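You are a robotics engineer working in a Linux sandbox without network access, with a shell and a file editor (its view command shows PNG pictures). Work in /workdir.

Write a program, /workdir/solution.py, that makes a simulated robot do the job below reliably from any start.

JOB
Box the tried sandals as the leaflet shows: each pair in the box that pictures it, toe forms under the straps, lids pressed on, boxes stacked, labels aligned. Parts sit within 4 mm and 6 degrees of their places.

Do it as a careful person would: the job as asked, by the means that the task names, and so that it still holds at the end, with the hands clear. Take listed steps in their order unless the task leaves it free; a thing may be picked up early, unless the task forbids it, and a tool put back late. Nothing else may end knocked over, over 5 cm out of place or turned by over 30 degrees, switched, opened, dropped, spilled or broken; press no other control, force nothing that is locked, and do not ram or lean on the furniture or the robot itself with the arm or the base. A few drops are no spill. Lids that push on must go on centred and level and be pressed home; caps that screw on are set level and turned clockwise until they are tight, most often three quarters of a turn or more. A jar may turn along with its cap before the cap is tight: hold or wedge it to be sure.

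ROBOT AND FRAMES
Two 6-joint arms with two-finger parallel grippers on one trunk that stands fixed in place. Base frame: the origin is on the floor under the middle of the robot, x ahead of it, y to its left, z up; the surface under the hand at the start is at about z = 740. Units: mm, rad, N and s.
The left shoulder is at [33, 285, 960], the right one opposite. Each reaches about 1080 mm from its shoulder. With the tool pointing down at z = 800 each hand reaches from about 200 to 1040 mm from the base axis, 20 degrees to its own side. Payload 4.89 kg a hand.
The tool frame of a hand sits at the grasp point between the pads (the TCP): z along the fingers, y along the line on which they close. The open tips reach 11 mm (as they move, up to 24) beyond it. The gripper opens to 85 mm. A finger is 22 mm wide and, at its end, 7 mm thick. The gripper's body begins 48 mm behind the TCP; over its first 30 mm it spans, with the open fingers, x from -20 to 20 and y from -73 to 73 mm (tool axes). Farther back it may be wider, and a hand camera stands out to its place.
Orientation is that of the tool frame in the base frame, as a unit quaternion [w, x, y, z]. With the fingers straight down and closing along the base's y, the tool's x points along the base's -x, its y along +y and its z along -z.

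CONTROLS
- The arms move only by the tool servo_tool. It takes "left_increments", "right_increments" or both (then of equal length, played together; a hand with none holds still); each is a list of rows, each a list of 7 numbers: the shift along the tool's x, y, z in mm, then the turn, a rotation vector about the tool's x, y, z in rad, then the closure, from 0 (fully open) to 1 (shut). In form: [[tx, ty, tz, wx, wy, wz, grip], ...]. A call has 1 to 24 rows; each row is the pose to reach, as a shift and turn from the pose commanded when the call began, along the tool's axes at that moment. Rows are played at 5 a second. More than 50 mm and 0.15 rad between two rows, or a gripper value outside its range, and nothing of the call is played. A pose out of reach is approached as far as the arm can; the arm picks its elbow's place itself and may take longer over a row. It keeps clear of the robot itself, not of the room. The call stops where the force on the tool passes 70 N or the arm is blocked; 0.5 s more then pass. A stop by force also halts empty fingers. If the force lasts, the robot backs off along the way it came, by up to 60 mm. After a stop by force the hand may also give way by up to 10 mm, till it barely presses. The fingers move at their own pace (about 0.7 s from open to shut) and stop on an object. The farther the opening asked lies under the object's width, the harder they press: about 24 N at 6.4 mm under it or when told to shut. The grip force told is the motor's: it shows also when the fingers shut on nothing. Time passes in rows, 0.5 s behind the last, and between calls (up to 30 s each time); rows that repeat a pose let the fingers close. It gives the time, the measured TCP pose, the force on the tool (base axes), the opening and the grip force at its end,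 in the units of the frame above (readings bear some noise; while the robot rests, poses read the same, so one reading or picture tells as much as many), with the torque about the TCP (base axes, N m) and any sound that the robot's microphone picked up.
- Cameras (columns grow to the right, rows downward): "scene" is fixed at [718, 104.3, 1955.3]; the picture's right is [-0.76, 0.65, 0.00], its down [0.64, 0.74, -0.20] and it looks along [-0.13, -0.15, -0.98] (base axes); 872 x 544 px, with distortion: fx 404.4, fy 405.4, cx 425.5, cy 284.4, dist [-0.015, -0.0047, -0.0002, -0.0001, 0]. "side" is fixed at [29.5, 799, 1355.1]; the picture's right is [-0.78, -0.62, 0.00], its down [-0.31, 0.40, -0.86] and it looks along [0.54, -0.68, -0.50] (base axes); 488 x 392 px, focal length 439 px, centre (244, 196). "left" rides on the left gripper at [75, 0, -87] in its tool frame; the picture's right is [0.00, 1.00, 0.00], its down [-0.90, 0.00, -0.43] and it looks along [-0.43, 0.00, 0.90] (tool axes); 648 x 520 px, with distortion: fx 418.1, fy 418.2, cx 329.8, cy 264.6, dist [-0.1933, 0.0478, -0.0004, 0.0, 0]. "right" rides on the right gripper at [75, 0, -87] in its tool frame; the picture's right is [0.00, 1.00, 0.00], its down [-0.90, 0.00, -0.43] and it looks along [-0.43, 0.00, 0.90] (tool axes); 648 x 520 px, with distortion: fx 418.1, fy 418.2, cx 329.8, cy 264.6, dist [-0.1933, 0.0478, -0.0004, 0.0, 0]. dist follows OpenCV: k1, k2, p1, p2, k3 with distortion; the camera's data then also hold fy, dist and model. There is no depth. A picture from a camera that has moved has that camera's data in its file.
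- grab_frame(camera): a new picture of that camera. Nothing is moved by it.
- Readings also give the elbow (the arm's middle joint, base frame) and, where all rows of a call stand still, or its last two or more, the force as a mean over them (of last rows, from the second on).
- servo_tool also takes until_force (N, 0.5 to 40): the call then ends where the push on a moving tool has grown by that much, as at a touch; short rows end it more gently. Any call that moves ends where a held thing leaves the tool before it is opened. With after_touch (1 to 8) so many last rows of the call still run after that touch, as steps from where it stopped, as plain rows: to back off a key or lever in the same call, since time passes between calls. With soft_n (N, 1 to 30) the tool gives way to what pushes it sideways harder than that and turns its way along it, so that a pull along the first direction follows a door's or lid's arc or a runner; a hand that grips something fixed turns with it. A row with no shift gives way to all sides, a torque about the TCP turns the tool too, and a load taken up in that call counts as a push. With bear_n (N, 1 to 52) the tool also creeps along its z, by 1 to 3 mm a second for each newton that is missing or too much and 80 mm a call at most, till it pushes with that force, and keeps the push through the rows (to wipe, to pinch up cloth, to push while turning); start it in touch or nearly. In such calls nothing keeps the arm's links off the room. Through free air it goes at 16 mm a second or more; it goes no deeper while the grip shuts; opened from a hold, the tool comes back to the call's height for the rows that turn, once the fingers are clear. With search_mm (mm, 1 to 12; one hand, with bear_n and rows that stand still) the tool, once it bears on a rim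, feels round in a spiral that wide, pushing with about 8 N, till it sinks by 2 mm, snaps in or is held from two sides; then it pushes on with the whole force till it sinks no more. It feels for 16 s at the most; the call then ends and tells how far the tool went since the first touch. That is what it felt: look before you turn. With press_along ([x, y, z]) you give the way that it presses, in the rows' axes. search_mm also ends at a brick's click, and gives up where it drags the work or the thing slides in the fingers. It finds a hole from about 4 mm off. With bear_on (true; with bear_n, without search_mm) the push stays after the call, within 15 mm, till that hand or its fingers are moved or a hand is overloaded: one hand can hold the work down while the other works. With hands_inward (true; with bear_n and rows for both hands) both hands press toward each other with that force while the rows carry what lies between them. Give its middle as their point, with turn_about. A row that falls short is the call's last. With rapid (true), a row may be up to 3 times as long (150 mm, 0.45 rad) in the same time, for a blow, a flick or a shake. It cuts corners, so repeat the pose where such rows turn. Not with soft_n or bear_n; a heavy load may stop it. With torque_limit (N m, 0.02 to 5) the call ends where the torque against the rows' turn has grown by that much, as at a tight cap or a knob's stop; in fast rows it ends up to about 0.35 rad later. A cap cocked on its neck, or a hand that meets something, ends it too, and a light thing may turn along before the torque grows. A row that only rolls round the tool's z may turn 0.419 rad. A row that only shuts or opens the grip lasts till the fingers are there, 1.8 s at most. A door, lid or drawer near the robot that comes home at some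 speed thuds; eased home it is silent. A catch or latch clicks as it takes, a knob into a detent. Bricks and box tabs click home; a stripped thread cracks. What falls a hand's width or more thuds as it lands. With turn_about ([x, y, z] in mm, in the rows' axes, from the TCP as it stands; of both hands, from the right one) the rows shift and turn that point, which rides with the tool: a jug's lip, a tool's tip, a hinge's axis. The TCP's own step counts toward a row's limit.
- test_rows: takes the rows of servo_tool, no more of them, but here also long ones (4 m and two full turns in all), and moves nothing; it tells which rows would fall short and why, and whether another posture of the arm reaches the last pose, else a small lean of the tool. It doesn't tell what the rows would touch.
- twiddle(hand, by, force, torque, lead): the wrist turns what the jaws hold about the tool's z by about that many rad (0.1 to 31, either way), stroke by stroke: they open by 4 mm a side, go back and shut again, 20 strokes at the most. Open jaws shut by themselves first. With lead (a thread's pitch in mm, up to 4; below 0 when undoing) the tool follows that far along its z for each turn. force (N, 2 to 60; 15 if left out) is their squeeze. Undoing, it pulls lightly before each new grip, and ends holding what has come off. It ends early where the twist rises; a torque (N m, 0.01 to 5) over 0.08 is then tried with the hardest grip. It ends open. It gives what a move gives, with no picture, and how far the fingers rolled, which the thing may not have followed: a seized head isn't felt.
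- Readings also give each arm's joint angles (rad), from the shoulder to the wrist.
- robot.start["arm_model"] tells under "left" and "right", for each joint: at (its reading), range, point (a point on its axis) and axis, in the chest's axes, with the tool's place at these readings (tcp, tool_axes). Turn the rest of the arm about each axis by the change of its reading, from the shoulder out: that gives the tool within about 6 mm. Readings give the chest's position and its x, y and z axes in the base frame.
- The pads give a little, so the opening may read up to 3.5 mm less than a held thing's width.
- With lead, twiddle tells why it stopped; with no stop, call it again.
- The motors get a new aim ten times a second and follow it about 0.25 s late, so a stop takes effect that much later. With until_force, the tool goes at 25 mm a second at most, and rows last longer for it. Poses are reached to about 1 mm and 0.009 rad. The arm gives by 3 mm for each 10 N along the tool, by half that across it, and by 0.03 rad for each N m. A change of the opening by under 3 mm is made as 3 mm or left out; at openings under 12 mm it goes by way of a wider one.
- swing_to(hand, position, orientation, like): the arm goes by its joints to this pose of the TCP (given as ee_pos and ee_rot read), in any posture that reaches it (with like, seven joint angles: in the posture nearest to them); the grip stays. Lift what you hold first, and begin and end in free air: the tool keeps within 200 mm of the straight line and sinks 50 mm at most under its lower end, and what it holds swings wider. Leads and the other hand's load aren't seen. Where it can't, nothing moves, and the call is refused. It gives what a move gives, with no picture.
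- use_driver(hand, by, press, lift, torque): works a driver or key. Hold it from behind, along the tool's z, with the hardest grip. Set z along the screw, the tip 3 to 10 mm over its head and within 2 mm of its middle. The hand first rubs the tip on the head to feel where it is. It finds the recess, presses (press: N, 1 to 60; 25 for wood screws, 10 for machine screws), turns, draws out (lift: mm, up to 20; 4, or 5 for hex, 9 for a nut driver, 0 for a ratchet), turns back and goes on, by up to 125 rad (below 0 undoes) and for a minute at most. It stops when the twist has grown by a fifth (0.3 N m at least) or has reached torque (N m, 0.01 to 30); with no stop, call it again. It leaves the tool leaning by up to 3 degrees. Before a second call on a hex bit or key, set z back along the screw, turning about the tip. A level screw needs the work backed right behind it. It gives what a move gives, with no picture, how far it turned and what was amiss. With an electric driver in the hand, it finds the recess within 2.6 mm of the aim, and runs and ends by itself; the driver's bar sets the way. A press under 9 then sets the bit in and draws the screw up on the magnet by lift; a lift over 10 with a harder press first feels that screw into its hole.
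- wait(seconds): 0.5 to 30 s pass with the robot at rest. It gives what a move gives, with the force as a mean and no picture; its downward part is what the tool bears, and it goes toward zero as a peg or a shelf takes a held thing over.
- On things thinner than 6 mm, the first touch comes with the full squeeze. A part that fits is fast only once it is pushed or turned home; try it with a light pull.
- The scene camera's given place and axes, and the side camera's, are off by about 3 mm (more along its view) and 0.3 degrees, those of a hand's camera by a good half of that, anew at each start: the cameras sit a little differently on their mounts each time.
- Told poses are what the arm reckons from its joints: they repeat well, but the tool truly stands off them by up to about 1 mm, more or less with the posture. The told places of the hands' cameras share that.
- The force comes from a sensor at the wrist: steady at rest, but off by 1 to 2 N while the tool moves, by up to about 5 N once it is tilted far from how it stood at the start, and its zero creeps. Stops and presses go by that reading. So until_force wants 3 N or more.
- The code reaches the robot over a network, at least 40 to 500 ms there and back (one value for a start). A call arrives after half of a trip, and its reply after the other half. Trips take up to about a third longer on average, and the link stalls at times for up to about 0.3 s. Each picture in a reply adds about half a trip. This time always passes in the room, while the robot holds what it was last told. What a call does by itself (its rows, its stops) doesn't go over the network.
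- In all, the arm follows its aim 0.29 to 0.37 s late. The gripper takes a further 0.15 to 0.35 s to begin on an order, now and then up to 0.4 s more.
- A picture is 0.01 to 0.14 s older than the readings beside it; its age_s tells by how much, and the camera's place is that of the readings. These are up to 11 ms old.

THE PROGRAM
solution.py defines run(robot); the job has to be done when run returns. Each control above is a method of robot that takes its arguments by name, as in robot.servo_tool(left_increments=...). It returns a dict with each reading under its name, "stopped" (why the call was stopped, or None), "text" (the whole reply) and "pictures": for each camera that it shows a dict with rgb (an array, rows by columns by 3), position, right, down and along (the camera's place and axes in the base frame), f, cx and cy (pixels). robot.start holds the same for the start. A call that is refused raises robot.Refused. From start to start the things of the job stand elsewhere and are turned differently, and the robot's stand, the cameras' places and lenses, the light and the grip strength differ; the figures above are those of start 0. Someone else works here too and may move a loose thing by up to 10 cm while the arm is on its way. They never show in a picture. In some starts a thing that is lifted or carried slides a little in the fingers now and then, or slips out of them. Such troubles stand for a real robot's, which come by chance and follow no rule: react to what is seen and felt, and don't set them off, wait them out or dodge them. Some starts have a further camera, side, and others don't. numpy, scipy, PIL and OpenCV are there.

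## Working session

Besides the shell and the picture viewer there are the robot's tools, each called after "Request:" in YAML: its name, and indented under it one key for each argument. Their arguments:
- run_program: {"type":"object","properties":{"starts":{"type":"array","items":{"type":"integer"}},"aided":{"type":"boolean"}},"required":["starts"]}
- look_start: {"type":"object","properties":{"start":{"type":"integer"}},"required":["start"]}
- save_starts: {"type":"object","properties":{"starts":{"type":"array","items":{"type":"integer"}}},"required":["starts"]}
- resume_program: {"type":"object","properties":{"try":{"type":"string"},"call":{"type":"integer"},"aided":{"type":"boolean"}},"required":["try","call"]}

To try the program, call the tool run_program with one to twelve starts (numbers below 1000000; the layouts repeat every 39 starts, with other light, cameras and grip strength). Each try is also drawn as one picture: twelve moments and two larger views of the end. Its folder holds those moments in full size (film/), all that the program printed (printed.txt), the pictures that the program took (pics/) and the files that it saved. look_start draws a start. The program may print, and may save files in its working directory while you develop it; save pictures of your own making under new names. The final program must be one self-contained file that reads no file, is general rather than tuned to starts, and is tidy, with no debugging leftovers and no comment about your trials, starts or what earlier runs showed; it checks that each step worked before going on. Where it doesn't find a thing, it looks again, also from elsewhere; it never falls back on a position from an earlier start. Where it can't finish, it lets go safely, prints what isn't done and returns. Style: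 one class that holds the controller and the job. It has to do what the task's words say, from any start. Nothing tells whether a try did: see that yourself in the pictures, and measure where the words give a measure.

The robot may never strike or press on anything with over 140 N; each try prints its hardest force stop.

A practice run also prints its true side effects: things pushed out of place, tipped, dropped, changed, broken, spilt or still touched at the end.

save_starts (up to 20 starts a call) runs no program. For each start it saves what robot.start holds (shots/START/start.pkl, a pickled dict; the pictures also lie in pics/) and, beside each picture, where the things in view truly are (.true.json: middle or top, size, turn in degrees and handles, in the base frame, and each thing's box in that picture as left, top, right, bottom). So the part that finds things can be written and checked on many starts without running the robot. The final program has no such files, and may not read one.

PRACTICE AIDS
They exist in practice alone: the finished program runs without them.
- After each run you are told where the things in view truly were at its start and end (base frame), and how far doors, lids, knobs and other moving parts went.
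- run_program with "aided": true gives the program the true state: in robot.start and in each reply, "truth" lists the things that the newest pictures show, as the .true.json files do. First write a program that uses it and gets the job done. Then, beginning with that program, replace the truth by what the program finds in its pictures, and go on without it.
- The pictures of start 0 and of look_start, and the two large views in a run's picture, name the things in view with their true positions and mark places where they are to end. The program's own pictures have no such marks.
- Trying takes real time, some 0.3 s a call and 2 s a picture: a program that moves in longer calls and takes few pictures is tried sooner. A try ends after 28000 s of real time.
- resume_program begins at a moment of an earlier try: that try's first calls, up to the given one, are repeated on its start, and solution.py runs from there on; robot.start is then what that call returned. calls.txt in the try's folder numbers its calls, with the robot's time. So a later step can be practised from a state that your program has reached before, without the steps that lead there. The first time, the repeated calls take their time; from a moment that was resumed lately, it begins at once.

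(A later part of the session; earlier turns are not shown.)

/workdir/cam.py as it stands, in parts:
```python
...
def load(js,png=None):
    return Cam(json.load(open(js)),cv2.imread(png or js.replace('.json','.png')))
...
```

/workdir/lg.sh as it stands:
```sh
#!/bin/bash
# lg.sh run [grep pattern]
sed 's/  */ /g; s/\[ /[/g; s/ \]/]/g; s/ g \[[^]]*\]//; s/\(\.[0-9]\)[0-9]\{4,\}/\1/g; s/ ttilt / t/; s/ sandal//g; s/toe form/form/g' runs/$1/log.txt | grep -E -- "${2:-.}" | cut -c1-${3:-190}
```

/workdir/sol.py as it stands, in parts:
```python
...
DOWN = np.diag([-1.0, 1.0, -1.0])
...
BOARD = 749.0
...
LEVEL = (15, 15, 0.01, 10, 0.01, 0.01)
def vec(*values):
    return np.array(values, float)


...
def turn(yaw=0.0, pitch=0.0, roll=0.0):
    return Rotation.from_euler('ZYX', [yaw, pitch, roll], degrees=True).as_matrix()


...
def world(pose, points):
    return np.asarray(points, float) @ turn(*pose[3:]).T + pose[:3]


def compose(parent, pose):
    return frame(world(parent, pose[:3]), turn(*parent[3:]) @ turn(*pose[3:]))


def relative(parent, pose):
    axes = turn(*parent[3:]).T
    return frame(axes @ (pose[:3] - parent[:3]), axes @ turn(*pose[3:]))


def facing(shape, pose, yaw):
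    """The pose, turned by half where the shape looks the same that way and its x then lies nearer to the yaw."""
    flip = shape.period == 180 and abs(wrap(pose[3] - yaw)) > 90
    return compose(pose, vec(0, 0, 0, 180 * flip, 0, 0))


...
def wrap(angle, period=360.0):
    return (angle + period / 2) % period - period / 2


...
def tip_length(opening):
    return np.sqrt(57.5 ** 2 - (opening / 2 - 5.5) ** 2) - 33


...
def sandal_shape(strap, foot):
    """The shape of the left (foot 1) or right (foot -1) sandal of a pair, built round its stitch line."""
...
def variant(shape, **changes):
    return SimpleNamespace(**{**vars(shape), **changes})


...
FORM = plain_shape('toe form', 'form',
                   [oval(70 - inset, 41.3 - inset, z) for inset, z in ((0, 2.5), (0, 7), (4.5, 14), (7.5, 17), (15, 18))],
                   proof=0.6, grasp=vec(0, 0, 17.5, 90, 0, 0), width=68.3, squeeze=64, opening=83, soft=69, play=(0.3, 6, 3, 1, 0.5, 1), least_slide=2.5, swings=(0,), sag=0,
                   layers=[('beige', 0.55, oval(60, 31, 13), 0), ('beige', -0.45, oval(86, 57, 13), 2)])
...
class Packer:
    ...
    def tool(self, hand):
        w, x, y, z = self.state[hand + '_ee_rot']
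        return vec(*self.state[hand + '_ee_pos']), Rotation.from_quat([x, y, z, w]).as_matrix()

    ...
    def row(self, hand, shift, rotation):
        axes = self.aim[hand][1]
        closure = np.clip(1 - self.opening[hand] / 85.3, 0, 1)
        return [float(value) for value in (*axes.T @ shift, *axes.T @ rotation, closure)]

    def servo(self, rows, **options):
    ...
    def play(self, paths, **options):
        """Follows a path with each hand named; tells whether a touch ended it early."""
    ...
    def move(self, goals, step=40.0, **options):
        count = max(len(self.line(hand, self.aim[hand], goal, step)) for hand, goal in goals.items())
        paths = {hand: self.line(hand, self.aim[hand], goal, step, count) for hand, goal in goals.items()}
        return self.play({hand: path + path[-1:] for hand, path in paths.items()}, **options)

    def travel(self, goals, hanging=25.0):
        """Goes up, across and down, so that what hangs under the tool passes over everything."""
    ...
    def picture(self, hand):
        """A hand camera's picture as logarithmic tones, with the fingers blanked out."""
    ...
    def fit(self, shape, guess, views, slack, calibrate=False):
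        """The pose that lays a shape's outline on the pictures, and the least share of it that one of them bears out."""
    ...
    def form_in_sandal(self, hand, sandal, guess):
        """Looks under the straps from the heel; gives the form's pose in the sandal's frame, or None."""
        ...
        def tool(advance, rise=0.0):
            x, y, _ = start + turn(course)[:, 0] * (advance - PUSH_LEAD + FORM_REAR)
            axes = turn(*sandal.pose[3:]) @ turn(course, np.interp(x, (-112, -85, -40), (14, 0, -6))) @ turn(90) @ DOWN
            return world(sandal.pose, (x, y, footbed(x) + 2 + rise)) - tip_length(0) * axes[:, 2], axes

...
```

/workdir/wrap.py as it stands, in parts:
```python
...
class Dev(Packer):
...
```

```bash
cd /workdir && ./lg.sh 048_start33 . 200 | awk '/> insert_form/{c++} c==1' | head -90; python - <<'E'
import pickle
for n in range(40,62):
    d=pickle.load(open(f'/workdir/runs/048_start33/v{n:03d}.pkl','rb'))
    print(n,[(t['name'][:14],t['centre'],t['yaw'],t['tilt']) for t in d['truth'] or [] if ('toe' in t['name'] or 'coral slide' in t['name']) and 400<t['centre'][0]<700 and abs(t['centre'][1]-100)<160 and t['centre'][2]>770])
E
```

```text
 > insert_form c93 t210 (coral left)
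 > install c93 t210 (form, [381.5 145.6 768.3 0.2 -0. -0.], (7, 2.4, 4))
 > find c93 t210 (form, None, [381.5 145.6 768.3 0.2 -0. -0.], None)
 fit form [36] -> [580.9 418. 747.8 110.8 -0.2 5.3] q 0.95 ERR [0.7 1.3 -1.2] -0.2 t0
 fit form [36] -> [581.2 418.1 749. 110.8 -0. 0.] q 0.97 ERR [0.2 1.1 -0.] -0.2 t0
 fit form [36] -> [581.2 418.1 749. 110.8 -0. 0.] q 0.97 ERR [0.2 1.1 -0.] -0.2 t0
 < find (left, [581.2 418.1 749. -69.2 0. -0.], v36)
 > find c95 t216 (coral left, [439.5 147.3 753. 0.7 -0. -0.], [439.5 147.3 753. 0.7 -0. -0.], left, 130)
 fit coral left [37] -> [438.8 147.1 752.8 0.6 0.1 -0.2] q 0.76 ERR [-0.1 0.1 -0.2] -0.4 t0
 fit coral left [37] -> [438.8 147.1 753. 0.6 -0. -0.] q 0.76 ERR [-0.2 0.1 0.] -0.4 t0
 fit coral left [37] -> [438.8 147.1 753. 0.6 -0. -0.] q 0.76 ERR [-0.2 0.1 0.] -0.4 t0
 < find (left, [438.8 147.1 753. 0.6 -0. -0.], v37)
 > pick c97 t220 (left, form, [581.2 418.1 749. -69.2 0. -0.], v36, [581.2 418.1 749. -69.2 0. -0.])
 fit form [36, 38] -> [581. 417.8 748.1 -69.4 -0.9 -3.1] q 0.94 ERR [0.4 1.1 -1.] -0.4 t0
 fit form [36, 38] -> [581.1 417.8 749. -69. -0. -0.] q 0.86 ERR [0.1 0.8 -0.] -0.0 t0
 fit form [36, 38] -> [581.1 417.8 749. -69. -0. -0.] q 0.86 ERR [0.1 0.8 -0.] -0.0 t0
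 > load_offset c102 t231 ()
 fit form [39] -> [581.4 417.9 748.1 -69.3 0. -0.] q 0.69 ERR [0.4 0.9 -0.9] -0.3 t0
 < load_offset [0. 0.4 -0.9 -0.2 0. -0.]
 < pick w 68.2 [-0.1 0.2 0.4] grasp [-0.1 0.2 17.7 89.9 -0. 0.1]
 > set_down c103 t231 ([380.8 145.4 768.3 0.1 -0. -0.])
 > load_offset c104 t236 ()
 fit form [40] -> [380.8 144.4 871. -1. 0. -0.3] q 0.61 ERR [-0.1 -1.6 1.] -1.0 t1
 < load_offset [0.1 -2.2 2.2 -0.7 0.1 0.2]
 > load_offset c107 t242 ()
 fit form [41] -> [381.2 145.7 777. 0.8 -0.1 0.1] q 0.78 ERR [0.2 -1.3 2.] -0.2 t1
 < load_offset [-0.1 0.5 0.7 0.8 -0.1 0.1]
 !stop 110 stopped in row 4 (left hand): the force on the tool changed by as much as was asked; the commanded pose now lies on the row's line, as far along as th ('l', [380.1, 148.2, 785.5], [0.2, -0.
 > find c112 t249 (form, [380.8 145.4 768.3 0.1 -0. -0.], [381.5 145.6 768.3 0.2 -0. -0.], left)
 fit form [42] -> [379.8 148.2 770.7 1. 2.9 -2.] q 1.00 ERR [-0.7 0.5 2.6] -0.0 t1
 fit form [42] -> [379.9 147.7 768.3 1.7 0. -0.] q 0.92 ERR [-1.1 -0.3 0.3] 0.7 t1
 fit form [42] -> [379.9 147.7 768.3 1.7 0. -0.] q 0.92 ERR [-1.1 -0.3 0.3] 0.7 t1
 < find (left, [379.9 147.7 768.3 1.7 0. -0.], v42)
 > find c115 t257 (coral left, [438.8 147.1 753. 0.6 -0. -0.], [438.8 147.1 753. 0.6 -0. -0.], left, 130)
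 fit coral left [43] -> [438.8 147. 752.5 0.6 0.1 -0.1] q 0.52 ERR [-0.1 0. -0.5] -0.4 t0
 fit coral left [43] -> [438.7 146.9 753. 0.6 0. -0.] q 0.52 ERR [-0.3 -0.1 0.] -0.4 t0
 fit coral left [43] -> [438.7 146.9 753. 0.6 0. -0.] q 0.52 ERR [-0.3 -0.1 0.] -0.4 t0
 < find (left, [438.7 146.9 753. 0.6 0. -0.], v43)
 < install (left, [379.9 147.7 768.3 1.7 0. -0.])
 > form_in_sandal c118 t264 (left, coral left, [-58.7 1.4 15.3 1.1 -0. 0.])
 fit coral left [44] -> [439.2 146.8 753. 0.5 0. -0.] q 0.44 ERR [0.2 -0.2 0.] -0.5 t0
 fit form [44] -> [379.9 148. 768.3 1.1 1.2 -0.] q 0.95 ERR [-0.9 0. 0.3] 0.1 t1
 fit form [44] -> [379.9 148. 768.3 0.8 1.2 -0.] q 0.97 ERR [-0.9 -0. 0.3] -0.2 t1
 < form_in_sandal [-59.3 1.6 15.3 0.3 1.2 -0.]
 > push c120 t269 (left, coral left, [-94.3 1.4 16.], 1.0, 33.0)
 > form_in_sandal c123 t282 (left, coral left, [-26.3 0.8 0. -2. 0. 0.])
 fit coral left [45] -> [439.1 147. 753. 0.5 0. -0.] q 0.56 ERR [0.1 -0. 0.] -0.5 t0
 fit form [45] -> [412.7 145.4 767.4 -1.4 2.8 0.] q 0.81 ERR [-0.8 1.4 0.4] 1.6 t3
 fit form [45] -> [412.8 145.3 767.4 -1.5 2.8 0.] q 0.83 ERR [-0.8 1.3 0.4] 1.5 t3
 < form_in_sandal [-26.3 -1.4 14.4 -2. 2.8 0.]
 > push c125 t287 (left, coral left, [-61.3 -0.3 16.1], 2.4, 30.2)
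 > form_in_sandal c128 t300 (left, coral left, [3.9 0.7 0. -0.5 0. 0.])
 fit coral left [46] -> [439.3 146.8 753. 0.5 0. -0.] q 0.62 ERR [0.3 -0.2 0.] -0.5 t0
 fit form [46] -> [442.2 144.7 766.2 0.5 2.3 0.] q 0.36 ERR [-0.4 1.7 0.2] 3.5 t2
 fit form [46] -> [442.3 143.7 766.2 -1.6 2.3 -0.1] q 0.38 ERR [-0.3 0.7 0.1] 1.4 t2
 < form_in_sandal [3. -3.1 13.1 -2.1 2.3 -0.1]
 > push c130 t305 (left, coral left, [-32. -1.8 14.6], 5.8, 21.7)
 > form_in_sandal c133 t317 (left, coral left, [23.9 1.1 0. 1.2 0. 0.])
 fit coral left [47] -> [439.3 146.9 753. 0.5 0. 0.] q 0.66 ERR [0.3 -0.1 0.] -0.5 t0
 fit form [47] -> [461.4 145.4 765.7 2.5 1.2 0.] q 0.26 ERR [-1.4 2.5 0.7] 6.5 t1
 fit form [47] -> [461.6 144.9 765.7 2.2 1.2 0.] q 0.36 ERR [-1.2 1.9 0.7] 6.2 t1
 < form_in_sandal [22.3 -2.2 12.7 1.6 1.2 0.]
 > push c135 t322 (left, coral left, [-12.7 -3.2 13.4], 8.1, 3.6)
 > form_in_sandal c138 t334 (left, coral left, [23.9 -0.5 0. 4. 0. 0.])
 fit coral left [48] -> [439.2 146.9 753. 0.5 0. 0.] q 0.66 ERR [0.2 -0.1 0.] -0.5 t0
 fit form [48] -> [463.9 145.7 765.6 4.8 1.2 0.] q 0.26 ERR [-0.9 2.7 0.6] 7.8 t1
 fit form [48] -> [463.9 145.4 765.6 4.4 1.2 -0.] q 0.30 ERR [-0.9 2.4 0.6] 7.4 t1
 < form_in_sandal [24.7 -1.7 12.6 3.9 1.2 -0.]
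40 [('coral slide sa', [439.0, 147.0, 779.0], 1.0, 0), ('coral slide sa', [440.0, 61.0, 779.0], 180.0, 0)]
41 [('coral slide sa', [439.0, 147.0, 779.0], 1.0, 0), ('coral slide sa', [440.0, 61.0, 779.0], 180.0, 0)]
42 [('coral slide sa', [439.0, 147.0, 779.0], 1.0, 0), ('coral slide sa', [440.0, 61.0, 779.0], 180.0, 0)]
43 [('coral slide sa', [439.0, 147.0, 779.0], 1.0, 0), ('coral slide sa', [440.0, 61.0, 779.0], 180.0, 0)]
44 [('coral slide sa', [439.0, 147.0, 779.0], 1.0, 0), ('coral slide sa', [440.0, 61.0, 779.0], 180.0, 0)]
45 [('coral slide sa', [439.0, 147.0, 779.0], 1.0, 0), ('toe form', [414.0, 144.0, 776.0], -3.0, 3), ('coral slide sa', [440.0, 61.0, 779.0], 180.0, 0)]
46 [('coral slide sa', [439.0, 147.0, 779.0], 1.0, 0), ('toe form', [443.0, 143.0, 775.0], -3.0, 2), ('coral slide sa', [440.0, 61.0, 779.0], 180.0, 0)]
47 [('coral slide sa', [439.0, 147.0, 779.0], 1.0, 0), ('toe form', [463.0, 143.0, 774.0], -4.0, 1), ('coral slide sa', [440.0, 61.0, 779.0], 180.0, 0)]
48 [('coral slide sa', [439.0, 147.0, 779.0], 1.0, 0), ('toe form', [465.0, 143.0, 774.0], -3.0, 1), ('coral slide sa', [440.0, 61.0, 779.0], 180.0, 0)]
49 [('coral slide sa', [439.0, 147.0, 779.0], 1.0, 0), ('toe form', [465.0, 143.0, 774.0], -3.0, 1), ('coral slide sa', [440.0, 61.0, 779.0], 180.0, 0)]
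50 [('coral slide sa', [439.0, 147.0, 779.0], 1.0, 0), ('toe form', [465.0, 143.0, 774.0], -3.0, 1), ('coral slide sa', [440.0, 61.0, 779.0], 180.0, 0)]
51 [('coral slide sa', [439.0, 147.0, 779.0], 1.0, 0), ('toe form', [465.0, 143.0, 774.0], -3.0, 1), ('coral slide sa', [440.0, 61.0, 779.0], 180.0, 0)]
52 [('coral slide sa', [439.0, 147.0, 779.0], 1.0, 0), ('toe form', [465.0, 143.0, 774.0], -3.0, 1), ('coral slide sa', [440.0, 61.0, 779.0], 180.0, 0)]
53 [('coral slide sa', [439.0, 147.0, 779.0], 1.0, 0), ('toe form', [465.0, 143.0, 774.0], -3.0, 1), ('coral slide sa', [440.0, 61.0, 779.0], 180.0, 0), ('toe form', [499.0, 64.0, 874.0], -2.0, 7)]
54 [('coral slide sa', [439.0, 147.0, 779.0], 1.0, 0), ('toe form', [465.0, 143.0, 774.0], -3.0, 1), ('coral slide sa', [440.0, 61.0, 779.0], 180.0, 0), ('toe form', [498.0, 61.0, 783.0], -4.0, 7)]
55 [('coral slide sa', [439.0, 147.0, 779.0], 1.0, 0), ('toe form', [466.0, 143.0, 774.0], -3.0, 1), ('coral slide sa', [440.0, 61.0, 779.0], 180.0, 0), ('toe form', [498.0, 62.0, 777.0], -4.0, 1)]
56 [('coral slide sa', [439.0, 147.0, 779.0], 1.0, 0), ('toe form', [466.0, 143.0, 774.0], -3.0, 1), ('coral slide sa', [440.0, 61.0, 779.0], 180.0, 0), ('toe form', [498.0, 62.0, 777.0], -4.0, 1)]
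57 [('coral slide sa', [439.0, 147.0, 779.0], 1.0, 0), ('toe form', [466.0, 143.0, 774.0], -3.0, 1), ('coral slide sa', [440.0, 61.0, 779.0], 180.0, 0), ('toe form', [498.0, 62.0, 777.0], -4.0, 1)]
58 [('coral slide sa', [439.0, 147.0, 779.0], 1.0, 0), ('toe form', [466.0, 143.0, 774.0], -3.0, 1), ('coral slide sa', [440.0, 61.0, 779.0], 180.0, 0), ('toe form', [497.0, 62.0, 777.0], -4.0, 1)]
59 [('coral slide sa', [439.0, 147.0, 779.0], 1.0, 0), ('toe form', [466.0, 143.0, 774.0], -3.0, 1), ('coral slide sa', [440.0, 61.0, 779.0], 180.0, 0), ('toe form', [497.0, 65.0, 878.0], 1.0, 1)]
60 [('coral slide sa', [439.0, 147.0, 779.0], 1.0, 0), ('toe form', [466.0, 143.0, 774.0], -3.0, 1), ('coral slide sa', [440.0, 61.0, 779.0], 180.0, 0), ('toe form', [497.0, 66.0, 786.0], 1.0, 1)]
61 [('coral slide sa', [439.0, 147.0, 779.0], 1.0, 0), ('toe form', [466.0, 143.0, 774.0], -3.0, 1), ('coral slide sa', [440.0, 61.0, 779.0], 180.0, 0), ('toe form', [497.0, 66.0, 777.0], 2.0, 2)]
```

```bash
cd /workdir && ls -t tmp/*.py *.py | head -80 | tr '\n' ' '; grep -il "fork" *.py tmp/*.py runs/*/*.py 2>/dev/null | head; ls runs/030_start33 | head -20 | tr '\n' ' '
```

```text
tmp/a.py tmp/x.py solution.py pushes.py sol.py exp5.py reg.py wrap.py exp4.py tmp/sol_042.py hov.py tmp/e.py exp3.py heel.py tmp/sol_036.py tmp/sol_034.py tmp/v.py exp2.py track.py rp.py tuck.py exp1.py ed.py tmp/t7.py per.py tmp/t6.py tmp/t4b.py tmp/t5.py tmp/t4.py tmp/t3.py cal.py tmp/t2.py tmp/t2h.py tmp/t1.py ds.py tmp/cs.py tmp/z.py stats.py dev0.py dbg.py base2.py base.py lf3.py lf2.py lf.py m2.py ba.py m1.py mont.py leaf.py cam.py summ2.py summ.py calls.txt film film.png log.txt pics printed.txt solution.py v001.pkl v001.png v002.pkl v002.png v003.pkl v003.png v004.pkl v004.png v005.pkl v005.png v006.pkl v006.png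 v007.pkl 
```

```bash
cd /workdir && for r in 028_start7 029_start7 030_start33 031_start33 032_start33 033_start33; do echo == $r; grep -h "> push" runs/$r/log.txt | head -2; for f in runs/$r/*.py; do [ -f $f ] && awk '/def push/{p=1} p&&/def (slide_form|insert_form)/{exit} p' $f | head -8; done; done 2>&1 | cut -c1-200
```

```text
== 028_start7
    > push c116 t271 (left, coral left sandal, (-58.55724866393784, 1.8230173023116565), (-16.55724866393784, 1.6))
    > push c122 t288 (left, coral left sandal, (-17.80589570998778, 0.4424720814744165), (17.0, 1.6))
    def push(self, hand, sandal, start, stop):
        """Pushes a form between two places with two fingertips, which lean away from the box's wall."""
        axes = turn(*sandal.pose[3:]) @ turn(0, 0, LEAN) @ turn(90 - 90 * sandal.shape.foot) @ DOWN

        def tool(x, y, rise=0.0):
            tips = world(sandal.pose, (x - PUSH_LEAD, y, footbed(x - PUSH_LEAD - 11) + 3.5))
            return tips - (tip_length(PUSH_OPENING) + rise) * axes[:, 2], axes

== 029_start7
    def push(self, hand, sandal, start, stop):
        """Pushes a form between two places with two fingertips, which lean away from the box's wall."""
        axes = turn(*sandal.pose[3:]) @ turn(0, 0, LEAN) @ turn(90 - 90 * sandal.shape.foot) @ DOWN

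        def tool(x, y, rise=0.0):
            tips = world(sandal.pose, (x - PUSH_LEAD, y, footbed(x - PUSH_LEAD - 11) + 3.5))
            return tips - (tip_length(PUSH_OPENING) + rise) * axes[:, 2], axes

== 030_start33
    def push(self, hand, sandal, start, stop):
        """Pushes a form between two places with two fingertips, which lean away from the box's wall."""
        axes = turn(*sandal.pose[3:]) @ turn(0, 0, LEAN) @ turn(90 - 90 * sandal.shape.foot) @ DOWN

        def tool(x, y, rise=0.0):
            tips = world(sandal.pose, (x - PUSH_LEAD, y, footbed(x - PUSH_LEAD - 11) + 3.5))
            return tips - (tip_length(PUSH_OPENING) + rise) * axes[:, 2], axes

== 031_start33
    def push(self, hand, sandal, start, stop):
        """Pushes a form between two places with two fingertips, which lean away from the box's wall."""
        axes = turn(*sandal.pose[3:]) @ turn(0, 0, LEAN) @ turn(90 - 90 * sandal.shape.foot) @ DOWN

        def tool(x, y, rise=0.0):
            tips = world(sandal.pose, (x - PUSH_LEAD, y, footbed(x - PUSH_LEAD - 11) + 3.5))
            return tips - (tip_length(PUSH_OPENING) + rise) * axes[:, 2], axes

== 032_start33
    def push(self, hand, sandal, start, stop):
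        """Pushes a form between two places with two fingertips, which lean away from the box's wall."""
        axes = turn(*sandal.pose[3:]) @ turn(0, 0, LEAN) @ turn(90 - 90 * sandal.shape.foot) @ DOWN

        def tool(x, y, rise=0.0):
            tips = world(sandal.pose, (x - PUSH_LEAD, y, footbed(x - PUSH_LEAD - 11) + 3.5))
            return tips - (tip_length(PUSH_OPENING) + rise) * axes[:, 2], axes

== 033_start33
    > push c117 t266 (left, coral left sandal, [-58.3   3.4  15.3   1.4   1.3   0. ], 36, -2.2100751411199235)
    > push c122 t283 (left, coral left sandal, [-22.8  -0.2  14.2  -0.9   2.8  -0.1], 28.813890232350076, 2.1270729073676913)
    def push(self, hand, sandal, form, distance, course):
        """Pushes a form with the back of the shut fingers, which lean away from the box's wall first and from the straps last."""
        def tool(advance, rise=0.0):
            x, y, _ = form[:3] + turn(course) @ vec(advance - PUSH_LEAD, 0, 0)
            axes = turn(*sandal.pose[3:]) @ turn(course, np.interp(x, (-112, -85, -40), (14, 0, -6))) @ turn(90) @ DOWN
            return world(sandal.pose, (x, y, footbed(x) + 2 + rise)) - tip_length(0) * axes[:, 2], axes

        self.opening[hand] = 0
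```

```bash
cd /workdir && for r in 029_start7 030_start33 031_start33 032_start33; do echo == $r; grep -h "PUSH_OPENING\b.*=" runs/$r/solution.py | head -1; tail -25 runs/$r/solution.py | grep -v "^$" | tail -14 | cut -c1-200;  head -c 1500 runs/$r/printed.txt; done
```

```text
== 029_start7
PUSH_OPENING, PUSH_LEAD = 14.0, 45.5
def tr(v): return [(t['name'][:9], t['centre'], t['yaw'], t['tilt']) for t in v.truth if t['centre'][0] < 620 and abs(t['centre'][1] - 75) < 35 and t['centre'][2] > 750]
def exp(robot):
    d = Dev(robot); hand = 'left'; S = vec(540.7, 59.5, 753, -179.5, 0, 0)
    axes = turn(*S[3:]) @ turn(0, 0, LEAN) @ turn(180) @ DOWN
    def tool(x, y, rise=0.0):
        tips = world(S, (x - PUSH_LEAD, y, footbed(x - PUSH_LEAD - 11) + 3.5))
        return tips - (tip_length(PUSH_OPENING) + rise) * axes[:, 2], axes
    d.opening[hand] = 14
    d.travel({hand: tool(-66, -.5, 85)})
    d.travel({'right': (vec(560, -150, 960), turn(90, -25) @ DOWN)})
    for x, r in ((-66, 30), (-66, 10), (-66, 0), (-58, 0), (-50, 0), (-40, 0), (-28, 0), (-16, 0), (-23, 2), (-23, 40)):
        d.move({hand: tool(x, -.5, r)}, step=3)
        v = d.picture(hand); d.picture('right')
        log(x, r, tool(x, -.5, r)[0], d.tool(hand)[0], d.force(hand), d.state['left_width'], tr(v), out=True)
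-66 30 [652.1  70.4 825.6] [652.4  70.7 825.8] [-0.2  0.8  0.5] 13.6 [('coral sli', [541.0, 59.0, 779.0], -179.0, 0), ('toe form', [598.0, 60.0, 777.0], -180.0, 1), ('coral san', [540.0, 103.0, 797.0], -90.0, 0)]
-66 10 [652.1  67.  805.9] [651.3  66.7 805.8] [-0.2  1.   0.8] 13.6 [('coral sli', [541.0, 59.0, 779.0], -179.0, 0), ('toe form', [598.0, 60.0, 777.0], -180.0, 1), ('coral san', [540.0, 103.0, 797.0], -90.0, 0)]
-66 0 [652.2  65.2 796. ] [652.4  65.  795.9] [-0.1  0.3  0.6] 13.6 [('coral sli', [541.0, 59.0, 779.0], -179.0, 0), ('toe form', [598.0, 60.0, 777.0], -180.0, 1), ('coral san', [540.0, 103.0, 797.0], -90.0, 0)]
-58 0 [644.2  65.2 796. ] [644.2  64.8 796. ] [0.5 0.7 0.6] 13.6 [('coral sli', [541.0, 59.0, 779.0], -179.0, 0), ('toe form', [598.0, 60.0, 777.0], -180.0, 1), ('coral san', [540.0, 103.0, 797.0], -90.0, 0)]
-50 0 [636.2  65.1 796. ] [637.3  65.5 796. ] [0.2 0.4 0.3] 13.6 [('coral sli', [541.0, 59.0, 779.0], -179.0, 0), ('toe form', [593.0, 59.0, 777.0], -179.0, 1), ('coral san', [540.0, 103.0, 797.0], -90.0, 0)]
-40 0 [626.2  65.  796. ] [625.4  65.  795.8] [0.6 0.8 0.1] 13.6 [('coral sli', [541.0, 59.0, 779.0], -179.0, 0), ('toe form', [581.0, 58.0, 776.0], -179.0, 3), ('coral san', [540.0, 103.0, 797.0], -90.0, 0)]
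-28 0 [614.2  64.9 796. ] [614.6  64.4 795.9] [ 0.5  0.5 -0.1] 13.6 [('coral sli', [541.0, 59.0, 779.0], -179.0, 0), ('toe form', [571.0, 58.0, 776.0], -179.0, 3), ('coral san', [540.0, 103.0, 797.0], -90.0, 0)]
-16 0 [602.2  64.8 796.== 030_start33
PUSH_OPENING, PUSH_LEAD = 14.0, 45.5
    for kind, op, lean, h, e, fy in T:
        way = 90 if pose[1] < 167 else -90
        pose = facing(FORM, pose, way); S = vec(*world(pose, (-35, 0, 0)), way, 0, 0)
        lead = 7 if kind == 'flat' else 10
        axes = turn(way + fy) @ turn(0, 0, lean) @ turn(-way if kind == 'flat' else 90 - way) @ DOWN
        tool = lambda x, rise=0: (world(S, (x - lead, e, h + rise)) - tip_length(op) * axes[:, 2], axes)
        d.opening[hand] = op
        d.travel({hand: tool(-8, 30)}); d.move({hand: tool(-8)}, step=5)
        path = [tool(x) for x in np.linspace(-8, 80, 30)]
        d.play({hand: path + path[-1:] * 2 + [tool(76), tool(72, 2), tool(72, 30)]})
        d.opening[hand] = 85
        y0 = wrap(pose[3] - way)
        pose, q, t = look(compose(S, vec(115, 0, 0, 0, 0, 0)))
        log(kind, op, 'lean', lean, 'h', h, 'e', e, f'yaw0 {y0:.1f} ->', relative(S, pose)[[0, 1, 3]] - (115, 0, 0), f'q {q:.2f} true', wrap(t['yaw'] - way, 180), out=True)
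   EXC in set_down c146 v44: stopped in row 4 (left hand): the held thing left the tool; the commanded pose is now the measured one
   EXC in install c149 v44: the toe form could not be put in its place
^^^^^^^^^^^^^^^^^^^^^^^^^^
  File "solution.py", line 944, in f
    try: r = inner(s, *a, **k)
             ~~~~~^^^^^^^^^^^^
  File "solution.py", line 689, in install
    raise RuntimeError(f'the {shape.name} could not be put in its place')
RuntimeError: the toe form could not be put in its place

== 031_start33
PUSH_OPENING, PUSH_LEAD = 14.0, 45.5
    for kind, op, lean, h, e, fy in T:
        way = 90 if pose[1] < 167 else -90
        pose = facing(FORM, pose, way); S = vec(*world(pose, (-35, 0, 0)), way, 0, 0)
        lead = 7 if kind == 'flat' else 10
        axes = turn(way + fy) @ turn(0, 0, lean) @ turn(-way if kind == 'flat' else 90 - way) @ DOWN
        tool = lambda x, rise=0: (world(S, (x - lead, e, h + rise)) - tip_length(op) * axes[:, 2], axes)
        d.opening[hand] = op
        d.travel({hand: tool(-8, 30)}); d.move({hand: tool(-8)}, step=5)
        path = [tool(x) for x in np.linspace(-8, 80, 30)]
        d.play({hand: path + path[-1:] * 2 + [tool(76), tool(72, 2), tool(72, 30)]})
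        d.opening[hand] = 85
        y0 = wrap(pose[3] - way)
        pose, q, t = look(compose(S, vec(115, 0, 0, 0, 0, 0)))
        log(kind, op, 'lean', lean, 'h', h, 'e', e, f'yaw0 {y0:.1f} ->', relative(S, pose)[[0, 1, 3]] - (115, 0, 0), f'q {q:.2f} true', wrap(t['yaw'] - way, 180), out=True)
   EXC in find c33 v18: no box was found
[1]
                 ~~~~~~~~~^^^^^^^^^^^^^^^^^^^^^^^^^^^^^^^^^^^^^^^^^^^^^^^^
  File "solution.py", line 945, in f
    try: r = inner(s, *a, **k)
             ~~~~~^^^^^^^^^^^^
  File "solution.py", line 522, in find
    raise LookupError(f'no {shape.name} was found')
LookupError: no box was found

== 032_start33
PUSH_OPENING, PUSH_LEAD = 14.0, 45.5
    for kind, op, lean, h, e, fy in T:
        way = 90 if pose[1] < 167 else -90
        pose = facing(FORM, pose, way); S = vec(*world(pose, (-35, 0, 0)), way, 0, 0)
        lead = 7 if kind == 'flat' else 10
        axes = turn(way + fy) @ turn(0, 0, lean) @ turn(-way if kind == 'flat' else 90 - way) @ DOWN
        tool = lambda x, rise=0: (world(S, (x - lead, e, h + rise)) - tip_length(op) * axes[:, 2], axes)
        d.opening[hand] = op
        d.travel({hand: tool(-8, 30)}); d.move({hand: tool(-8)}, step=5)
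        path = [tool(x) for x in np.linspace(-8, 80, 30)]
        d.play({hand: path + path[-1:] * 2 + [tool(76), tool(72, 2), tool(72, 30)]})
        d.opening[hand] = 85
        y0 = wrap(pose[3] - way)
        pose, q, t = look(compose(S, vec(115, 0, 0, 0, 0, 0)))
        log(kind, op, 'lean', lean, 'h', h, 'e', e, f'yaw0 {y0:.1f} ->', relative(S, pose)[[0, 1, 3]] - (115, 0, 0), f'q {q:.2f} true', wrap(t['yaw'] - way, 180), out=True)
   EXC in set_down c51 v21: stopped in row 5 (left hand): the held thing left the tool; the commanded pose is now the measured one
   EXC in set_down c63 v24: stopped in row 5 (left hand): the held thing left the tool; the commanded pose is now the measured one
flat 0 lean 0 h 2 e 0 yaw0 0.1 -> [ 2.1 -1.3 -0.6] q 0.67 true -1.0
flat 0 lean 0 h 2 e 0 yaw0 -0.6 -> [ 1.   3.9 -3.4] q 0.65 true -4.0
flat 0 lean 0 h 2 e 3 yaw0 -3.4 -> [ 1.3 -6.9 -3.2] q 0.65 true -3.0
flat 0 lean 0 h 2 e -3 yaw0 -3.2 -> [ 1.7  5.2 -3.2] q 0.67 true -3.0
flat 0 lean 0 h 6 e 0 yaw0 -3.2 -> [-3.2 -4.1 -0.1] q 0.63 true -1.0
flat 0 lean 0 h 6 e 0 yaw0 -0.1 -> [-5.4  7.1  4.6] q 0.71 true 5.0
two 14 lean 0 h 2 e -1.5 yaw0 4.6 -> [ 0.2 -0.8  2.5] q 0.57 true 3.0
two 14 lean 0 h 2 e 0 yaw0 2.5 -> [-0.1 -1.   4.9] q 0.65 true 6.0
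two 14 lean 0 h 2 e 1.5 yaw0 4.9 -> [0.2 2.3 3.6] q 0.66 true 3.0
two 14 lean 10 h 3.5 e -1.5 yaw0 3.6 -> [-0.4  0.3 -3.3] q 0.69 true -4.0
two 14 lean 10 h 3.5 e 0 yaw0 -3.3 -> [-0.8  2.   2.7] q 0.67 true 2.0
two 14 lean 10 h 3.5 e 1.5 yaw0 2.7 -> [-0.8  1.6  7.5] q 0.67 true 7.0
two 22 lean 0 h 2 e -1.5 yaw0 7.5 -> [-1.8  1.8 15.3] q 0.57 true 17.0
two 22 lean 0 h 2 e 1.5 yaw0 15.3 -> [-5.9  8.8 31.5] q 0.57 true 34.0
two 7 lean 0 h 2 e -1.5 yaw0 31.5 -> [0. 0. 0.] q 0.00 true 48.0
two 7 lean 0 h 2 e 0 yaw0 0.0 -> [ 0. -0.  0.] q 0.00 true 48.0
two 7 lean 0 h 2 e 1.5 yaw0 0.0 -> [0. 0. 0.] q 0.00 true 48.0
two 7 lean 10 h 3 e -1.5 yaw0 0.0 -> [ 0. -0.  0.] q 0.00 true 48.0
two
```

```bash
cd /workdir && grep -n "mount\|white" runs/048_start33/log.txt | head; sed -n '117,122p' runs/048_start33/calls.txt | cut -c1-160; cat > exp6.py <<'E'

def true_form(d, sandal):
    T = d.reply['truth']; s = min((t for t in T if 'sandal' in t['name'] and 'box' not in t['name']), key=lambda t: np.linalg.norm(vec(*t['centre']) - sandal.pose[:3]))
    L = [t for t in T if 'toe' in t['name']]
    if not L: return None
    t = min(L, key=lambda t: np.linalg.norm(vec(*t['centre']) - sandal.pose[:3]))
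    e = turn(sandal.pose[3]).T @ (vec(*t['centre']) - s['centre']); return vec(e[0], e[1], wrap(t['yaw'] - sandal.pose[3], 180)), s['centre'], s['yaw']
def drag(d, h, s, f, at, shift, yaw, force):
    p = world(f, (at, 0, 18))
    axes = turn(s.pose[3] + f[3], -3) @ turn(90) @ DOWN
    top = world(s.pose, p) - tip_length(0) * axes[:, 2]
    d.opening[h] = 0
    d.travel({h: (top + (0, 0, 10), axes)})
    d.move({h: (top - (0, 0, 3), axes)}, step=2, until_force=3)
    print('touch', d.tool(h)[0] - top, d.force(h), end=' ')
    n = max(4, int(np.linalg.norm(shift) / 3)); w = turn(s.pose[3]) @ vec(*shift, 0)
    d.servo({h: [d.row(h, w * k, vec(0, 0, np.radians(yaw) * k)) for k in [0, 0, *np.linspace(0, 1, n), 1, 1]]}, bear_n=force)
    print('end', d.tool(h)[0] - top, d.force(h))
    d.servo({h: [d.row(h, vec(0, 0, rise), np.zeros(3)) for rise in range(3, 30, 3)]})
def run(robot):
    d = Dev(robot); h = 'left'
    m, w, pose, foot, y = CASE
    d.mount[h] = vec(*m); d.white[h] = vec(*w)
    s = SimpleNamespace(shape=variant(sandal_shape('coral', foot), proof=0.3), pose=vec(*pose), form_place=vec(23.5, 1.6 * foot))
    f = vec(-58, y, 0, 0, 0, 0)
    for at, shift, yaw, force in STEPS + [(None,) * 4]:
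        f = d.form_in_sandal(h, s, f); print(f[[0, 1, 3]], true_form(d, s))
        if at is None: break
        drag(d, h, s, f, at, shift, yaw, force)
E
python - <<'E'
import pickle
d=pickle.load(open('/workdir/runs/048_start33/v044.pkl','rb')); print(d['mount'],d['white'])
E
```

```text
23: < mount [1.48, -1.41, -0.05, 0.1, 0.16, 0.16] [0.03, -0.06, 5.1]
30: < mount [1.54, 0.99, -2.06, 0.0, -0.15, -0.1] [0.04, -0.07, 5.1]
117 264.4 s servo_tool
118 264.6 s grab_frame
119 269.1 s servo_tool
120 269.3 s grab_frame
121 275.2 s servo_tool
122 277.6 s servo_tool
{'left': array([ 1.48303815, -1.40822729, -0.04663076,  0.10187871,  0.15783645,
        0.16059794]), 'right': array([ 1.53986392e+00,  9.86839218e-01, -2.05546112e+00,  5.24433468e-04,
       -1.50923593e-01, -1.00794572e-01])} {'left': array([ 0.03235399, -0.05734245,  5.10354853]), 'right': array([ 0.03859976, -0.07130852,  5.09974647])}
```

```bash
cd /workdir && cat sol.py wrap.py exp6.py > solution.py && cat >> solution.py <<'E'
CASE = [1.483, -1.408, -0.047, 0.102, 0.158, 0.161], [0.03, -0.06, 5.1], (438.7, 146.9, 753, 0.6, 0, 0), 1, 1.6
STEPS = [(0, (0, -3), 0, 4), (0, (0, 3), 0, 4), (-10, (15, 0), 0, 4), (-10, (-15, 0), 0, 2), (0, (0, 0), 5, 4)]
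E
```

```text
(no output)
```

Request:
resume_program:
  try: "048_start33"
  call: 117
  aided: true

```text
start 33: the program ran to its end; ended at 358 s after 32 calls; force stops 0; side effects: none; picture: runs/049_start33/film.png
truly, at the start (base frame, mm): coral slide sandal middle [360.0, -457.0, 774.0], turned -151.0 degrees; toe form middle [581.0, 417.0, 758.0], turned -69.0 degrees; coral slide sandal middle [437.0, 270.0, 775.0], turned 177.0 degrees; toe form middle [549.0, -450.0, 757.0], turned -48.0 degrees; lagoon sandal box middle [440.0, -113.0, 797.0], turned -90.0 degrees; teal cross-strap sandal middle [413.0, 380.0, 774.0], turned -177.0 degrees; toe form middle [797.0, 402.0, 758.0], turned 178.0 degrees; teal cross-strap sandal middle [437.0, -280.0, 774.0], turned 3.0 degrees; toe form middle [785.0, -455.0, 756.0], turned 82.0 degrees; navy box lid middle [712.0, 167.0, 763.0], turned 180.0 degrees; navy box lid middle [712.0, -177.0, 763.0], turned 180.0 degrees; coral sandal box middle [440.0, 103.0, 797.0], turned -90.0 degrees; returns board middle [540.0, -5.0, 744.0], turned -90.0 degrees; number one cube middle [580.0, -534.0, 754.0], turned -88.0 degrees; number nine cube middle [642.0, -534.0, 754.0], turned -89.0 degrees; number three cube middle [704.0, -534.0, 754.0], turned -92.0 degrees
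truly, at the end (base frame, mm): coral slide sandal middle [440.0, 147.0, 779.0], turned 1.0 degrees; toe form middle [382.0, 147.0, 777.0], turned 1.0 degrees; coral slide sandal middle [441.0, 61.0, 779.0], turned 180.0 degrees; toe form middle [549.0, -450.0, 757.0], turned -49.0 degrees; lagoon sandal box middle [440.0, -113.0, 797.0], turned -90.0 degrees; teal cross-strap sandal middle [413.0, 380.0, 774.0], turned -177.0 degrees; toe form middle [797.0, 402.0, 758.0], turned 178.0 degrees; teal cross-strap sandal middle [437.0, -280.0, 774.0], turned 3.0 degrees; toe form middle [785.0, -455.0, 756.0], turned 82.0 degrees; navy box lid middle [712.0, 167.0, 763.0], turned -180.0 degrees; navy box lid middle [712.0, -177.0, 763.0], turned -180.0 degrees; coral sandal box middle [441.0, 103.0, 797.0], turned -90.0 degrees; returns board middle [540.0, -5.0, 744.0], turned -90.0 degrees; number one cube middle [580.0, -534.0, 754.0], turned -88.0 degrees; number nine cube middle [580.0, -596.0, 754.0], turned -94.0 degrees; number two cube middle [580.0, -658.0, 754.0], turned -85.0 degrees
[-59.3   1.6   0.1] (array([-58. ,   1.5,   0.5]), [439.0, 147.0, 779.0], 1.0)
touch [ 0.2 -0.  -0.9] [ 0.  -0.5  0.4] end [-0.1 -2.1 -1.4] [-1.2  2.3  4.1]
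[-59.3   1.5   0.2] (array([-58. ,   0.6,   0.5]), [439.0, 147.0, 779.0], 1.0)
touch [ 0.5  0.4 -0.6] [ 0.1 -0.6  0. ] end [ 0.8  2.5 -1.3] [-0.4 -1.7  2.7]
[-59.4   1.5   0.3] (array([-58. ,   0.5,   0.5]), [439.0, 147.0, 779.0], 1.0)
touch [-0.  -0.1 -1.7] [0.3 0.  0.6] end [15.2 -0.2 -1.5] [-2.6 -1.2  4.1]
[-59.3   1.6   0.4] (array([-58. ,   0.5,   0.5]), [440.0, 147.0, 779.0], 1.0)
touch [ 0.2  0.2 -1.5] [ 0.3 -0.2  0.3] end [-15.   -0.1  -2.6] [ 0.9 -0.2  1.5]
[-59.3   1.5   0.3] (array([-59. ,   0.5,   0.5]), [440.0, 147.0, 779.0], 1.0)
touch [ 0.3  0.1 -1.1] [-0.2 -0.6  0.3] end [-0.1  0.  -1.6] [-0.9 -0.3  3.2]
[-59.3   1.5   0.5] (array([-58. ,   0.5,   0.5]), [440.0, 147.0, 779.0], 1.0)
```

```bash
cd /workdir && cat > exp7.py <<'E'

def run(robot):
    d = Dev(robot); h = 'left'; rng = np.random.default_rng(SEED)
    d.mount[h] = vec(1.483, -1.408, -0.047, 0.102, 0.158, 0.161); d.white[h] = vec(0.03, -0.06, 5.1)
    pose = vec(797, 402, BOARD, -2, 0, 0); out = []
    def look(pose):
        d.opening[h] = 0
        axes = turn(90) @ DOWN
        d.move({h: (d.aim[h][0] + (0, 0, 30), d.aim[h][1])})
        d.move({h: (pose[:3] + (0, -45, 130), axes)}); d.move({h: d.aim[h]})
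        v = d.picture(h); p, q = d.fit(FORM, vec(*pose[:2], BOARD, pose[3], 0, 0), [v], LEVEL)
        return p, q
    d.travel({h: (vec(797, 380, 900), turn(90) @ DOWN)})
    pose, q = look(pose)
    for k in range(N):
        way = 180 if pose[0] > 740 or (pose[0] > 660 and k and way == 180) else 0
        p = facing(FORM, pose, way); own = wrap(p[3] - way)
        want = np.clip(-own + (402 - p[1]) * (0.3 if way == 0 else -0.3), -6, 6)
        face = want + rng.uniform(-7, 7); course = face + rng.choice([0, 0, -12, 12]); e = rng.choice([-4, 0, 0, 4]); lean = rng.choice(LEANS); hh = rng.choice(HS)
        rear = world(p, (-35, e, 0))
        def tool(a, rise=0):
            axes = turn(p[3] + face, lean) @ turn(90 + way) @ DOWN
            return rear - turn(p[3] + face)[:, 0] * 7.7 + turn(p[3] + course)[:, 0] * a + (0, 0, hh + rise) - tip_length(0) * axes[:, 2], axes
        d.move({h: tool(-9, 35)}); d.move({h: tool(-9)}, step=5)
        path = [tool(a) for a in np.linspace(-9, 30, 15)]
        d.play({h: path + path[-1:] * 2 + [tool(27), tool(24, 3)]})
        pose, q = look(compose(p, vec(30, 0, 0, 0, 0, 0)))
        r = relative(p, pose); r[3] = wrap(r[3], 180)
        out.append([way, own, face, course, e, lean, hh, r[0], r[1], r[3], q])
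        if q < 0.4: break
    np.savetxt('exp.txt', out, '%.2f')
E
cat sol.py wrap.py exp7.py > solution.py; echo "SEED, N, LEANS, HS = 1, 110, [-6, -6, 0, 8], [2]" >> solution.py
```

```text
(no output)
```

Request:
resume_program:
  try: "048_start33"
  call: 117

```text
start 33: the program ran to its end; ended at 1686 s after 775 calls; force stops 0; side effects: none; picture: runs/050_start33/film.png
truly, at the start (base frame, mm): coral slide sandal middle [360.0, -457.0, 774.0], turned -151.0 degrees; toe form middle [581.0, 417.0, 758.0], turned -69.0 degrees; coral slide sandal middle [437.0, 270.0, 775.0], turned 177.0 degrees; toe form middle [549.0, -450.0, 757.0], turned -48.0 degrees; lagoon sandal box middle [440.0, -113.0, 797.0], turned -90.0 degrees; teal cross-strap sandal middle [413.0, 380.0, 774.0], turned -177.0 degrees; toe form middle [797.0, 402.0, 758.0], turned 178.0 degrees; teal cross-strap sandal middle [437.0, -280.0, 774.0], turned 3.0 degrees; toe form middle [785.0, -455.0, 756.0], turned 82.0 degrees; navy box lid middle [712.0, 167.0, 763.0], turned 180.0 degrees; navy box lid middle [712.0, -177.0, 763.0], turned 180.0 degrees; coral sandal box middle [440.0, 103.0, 797.0], turned -90.0 degrees; returns board middle [540.0, -5.0, 744.0], turned -90.0 degrees; number one cube middle [580.0, -534.0, 754.0], turned -88.0 degrees; number nine cube middle [642.0, -534.0, 754.0], turned -89.0 degrees; number three cube middle [704.0, -534.0, 754.0], turned -92.0 degrees
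truly, at the end (base frame, mm): coral slide sandal middle [439.0, 147.0, 779.0], turned 1.0 degrees; toe form middle [381.0, 147.0, 777.0], turned 1.0 degrees; coral slide sandal middle [440.0, 61.0, 779.0], turned 180.0 degrees; toe form middle [548.0, -453.0, 757.0], turned -50.0 degrees; lagoon sandal box middle [440.0, -113.0, 797.0], turned -90.0 degrees; teal cross-strap sandal middle [413.0, 380.0, 774.0], turned -177.0 degrees; toe form middle [699.0, 455.0, 749.0], turned 177.0 degrees; teal cross-strap sandal middle [437.0, -281.0, 774.0], turned 3.0 degrees; toe form middle [785.0, -456.0, 756.0], turned 82.0 degrees; navy box lid middle [712.0, 167.0, 763.0], turned 180.0 degrees; navy box lid middle [712.0, -177.0, 763.0], turned 180.0 degrees; sign pole middle [730.0, 400.0, 583.0], turned 90.0 degrees; short post middle [675.0, 400.0, 517.0], turned 90.0 degrees; toe stop middle [620.0, 400.0, 509.0], turned 90.0 degrees; shoe rest middle [624.0, 315.0, 511.0], turned -180.0 degrees; coral sandal box middle [440.0, 103.0, 797.0], turned -90.0 degrees
```

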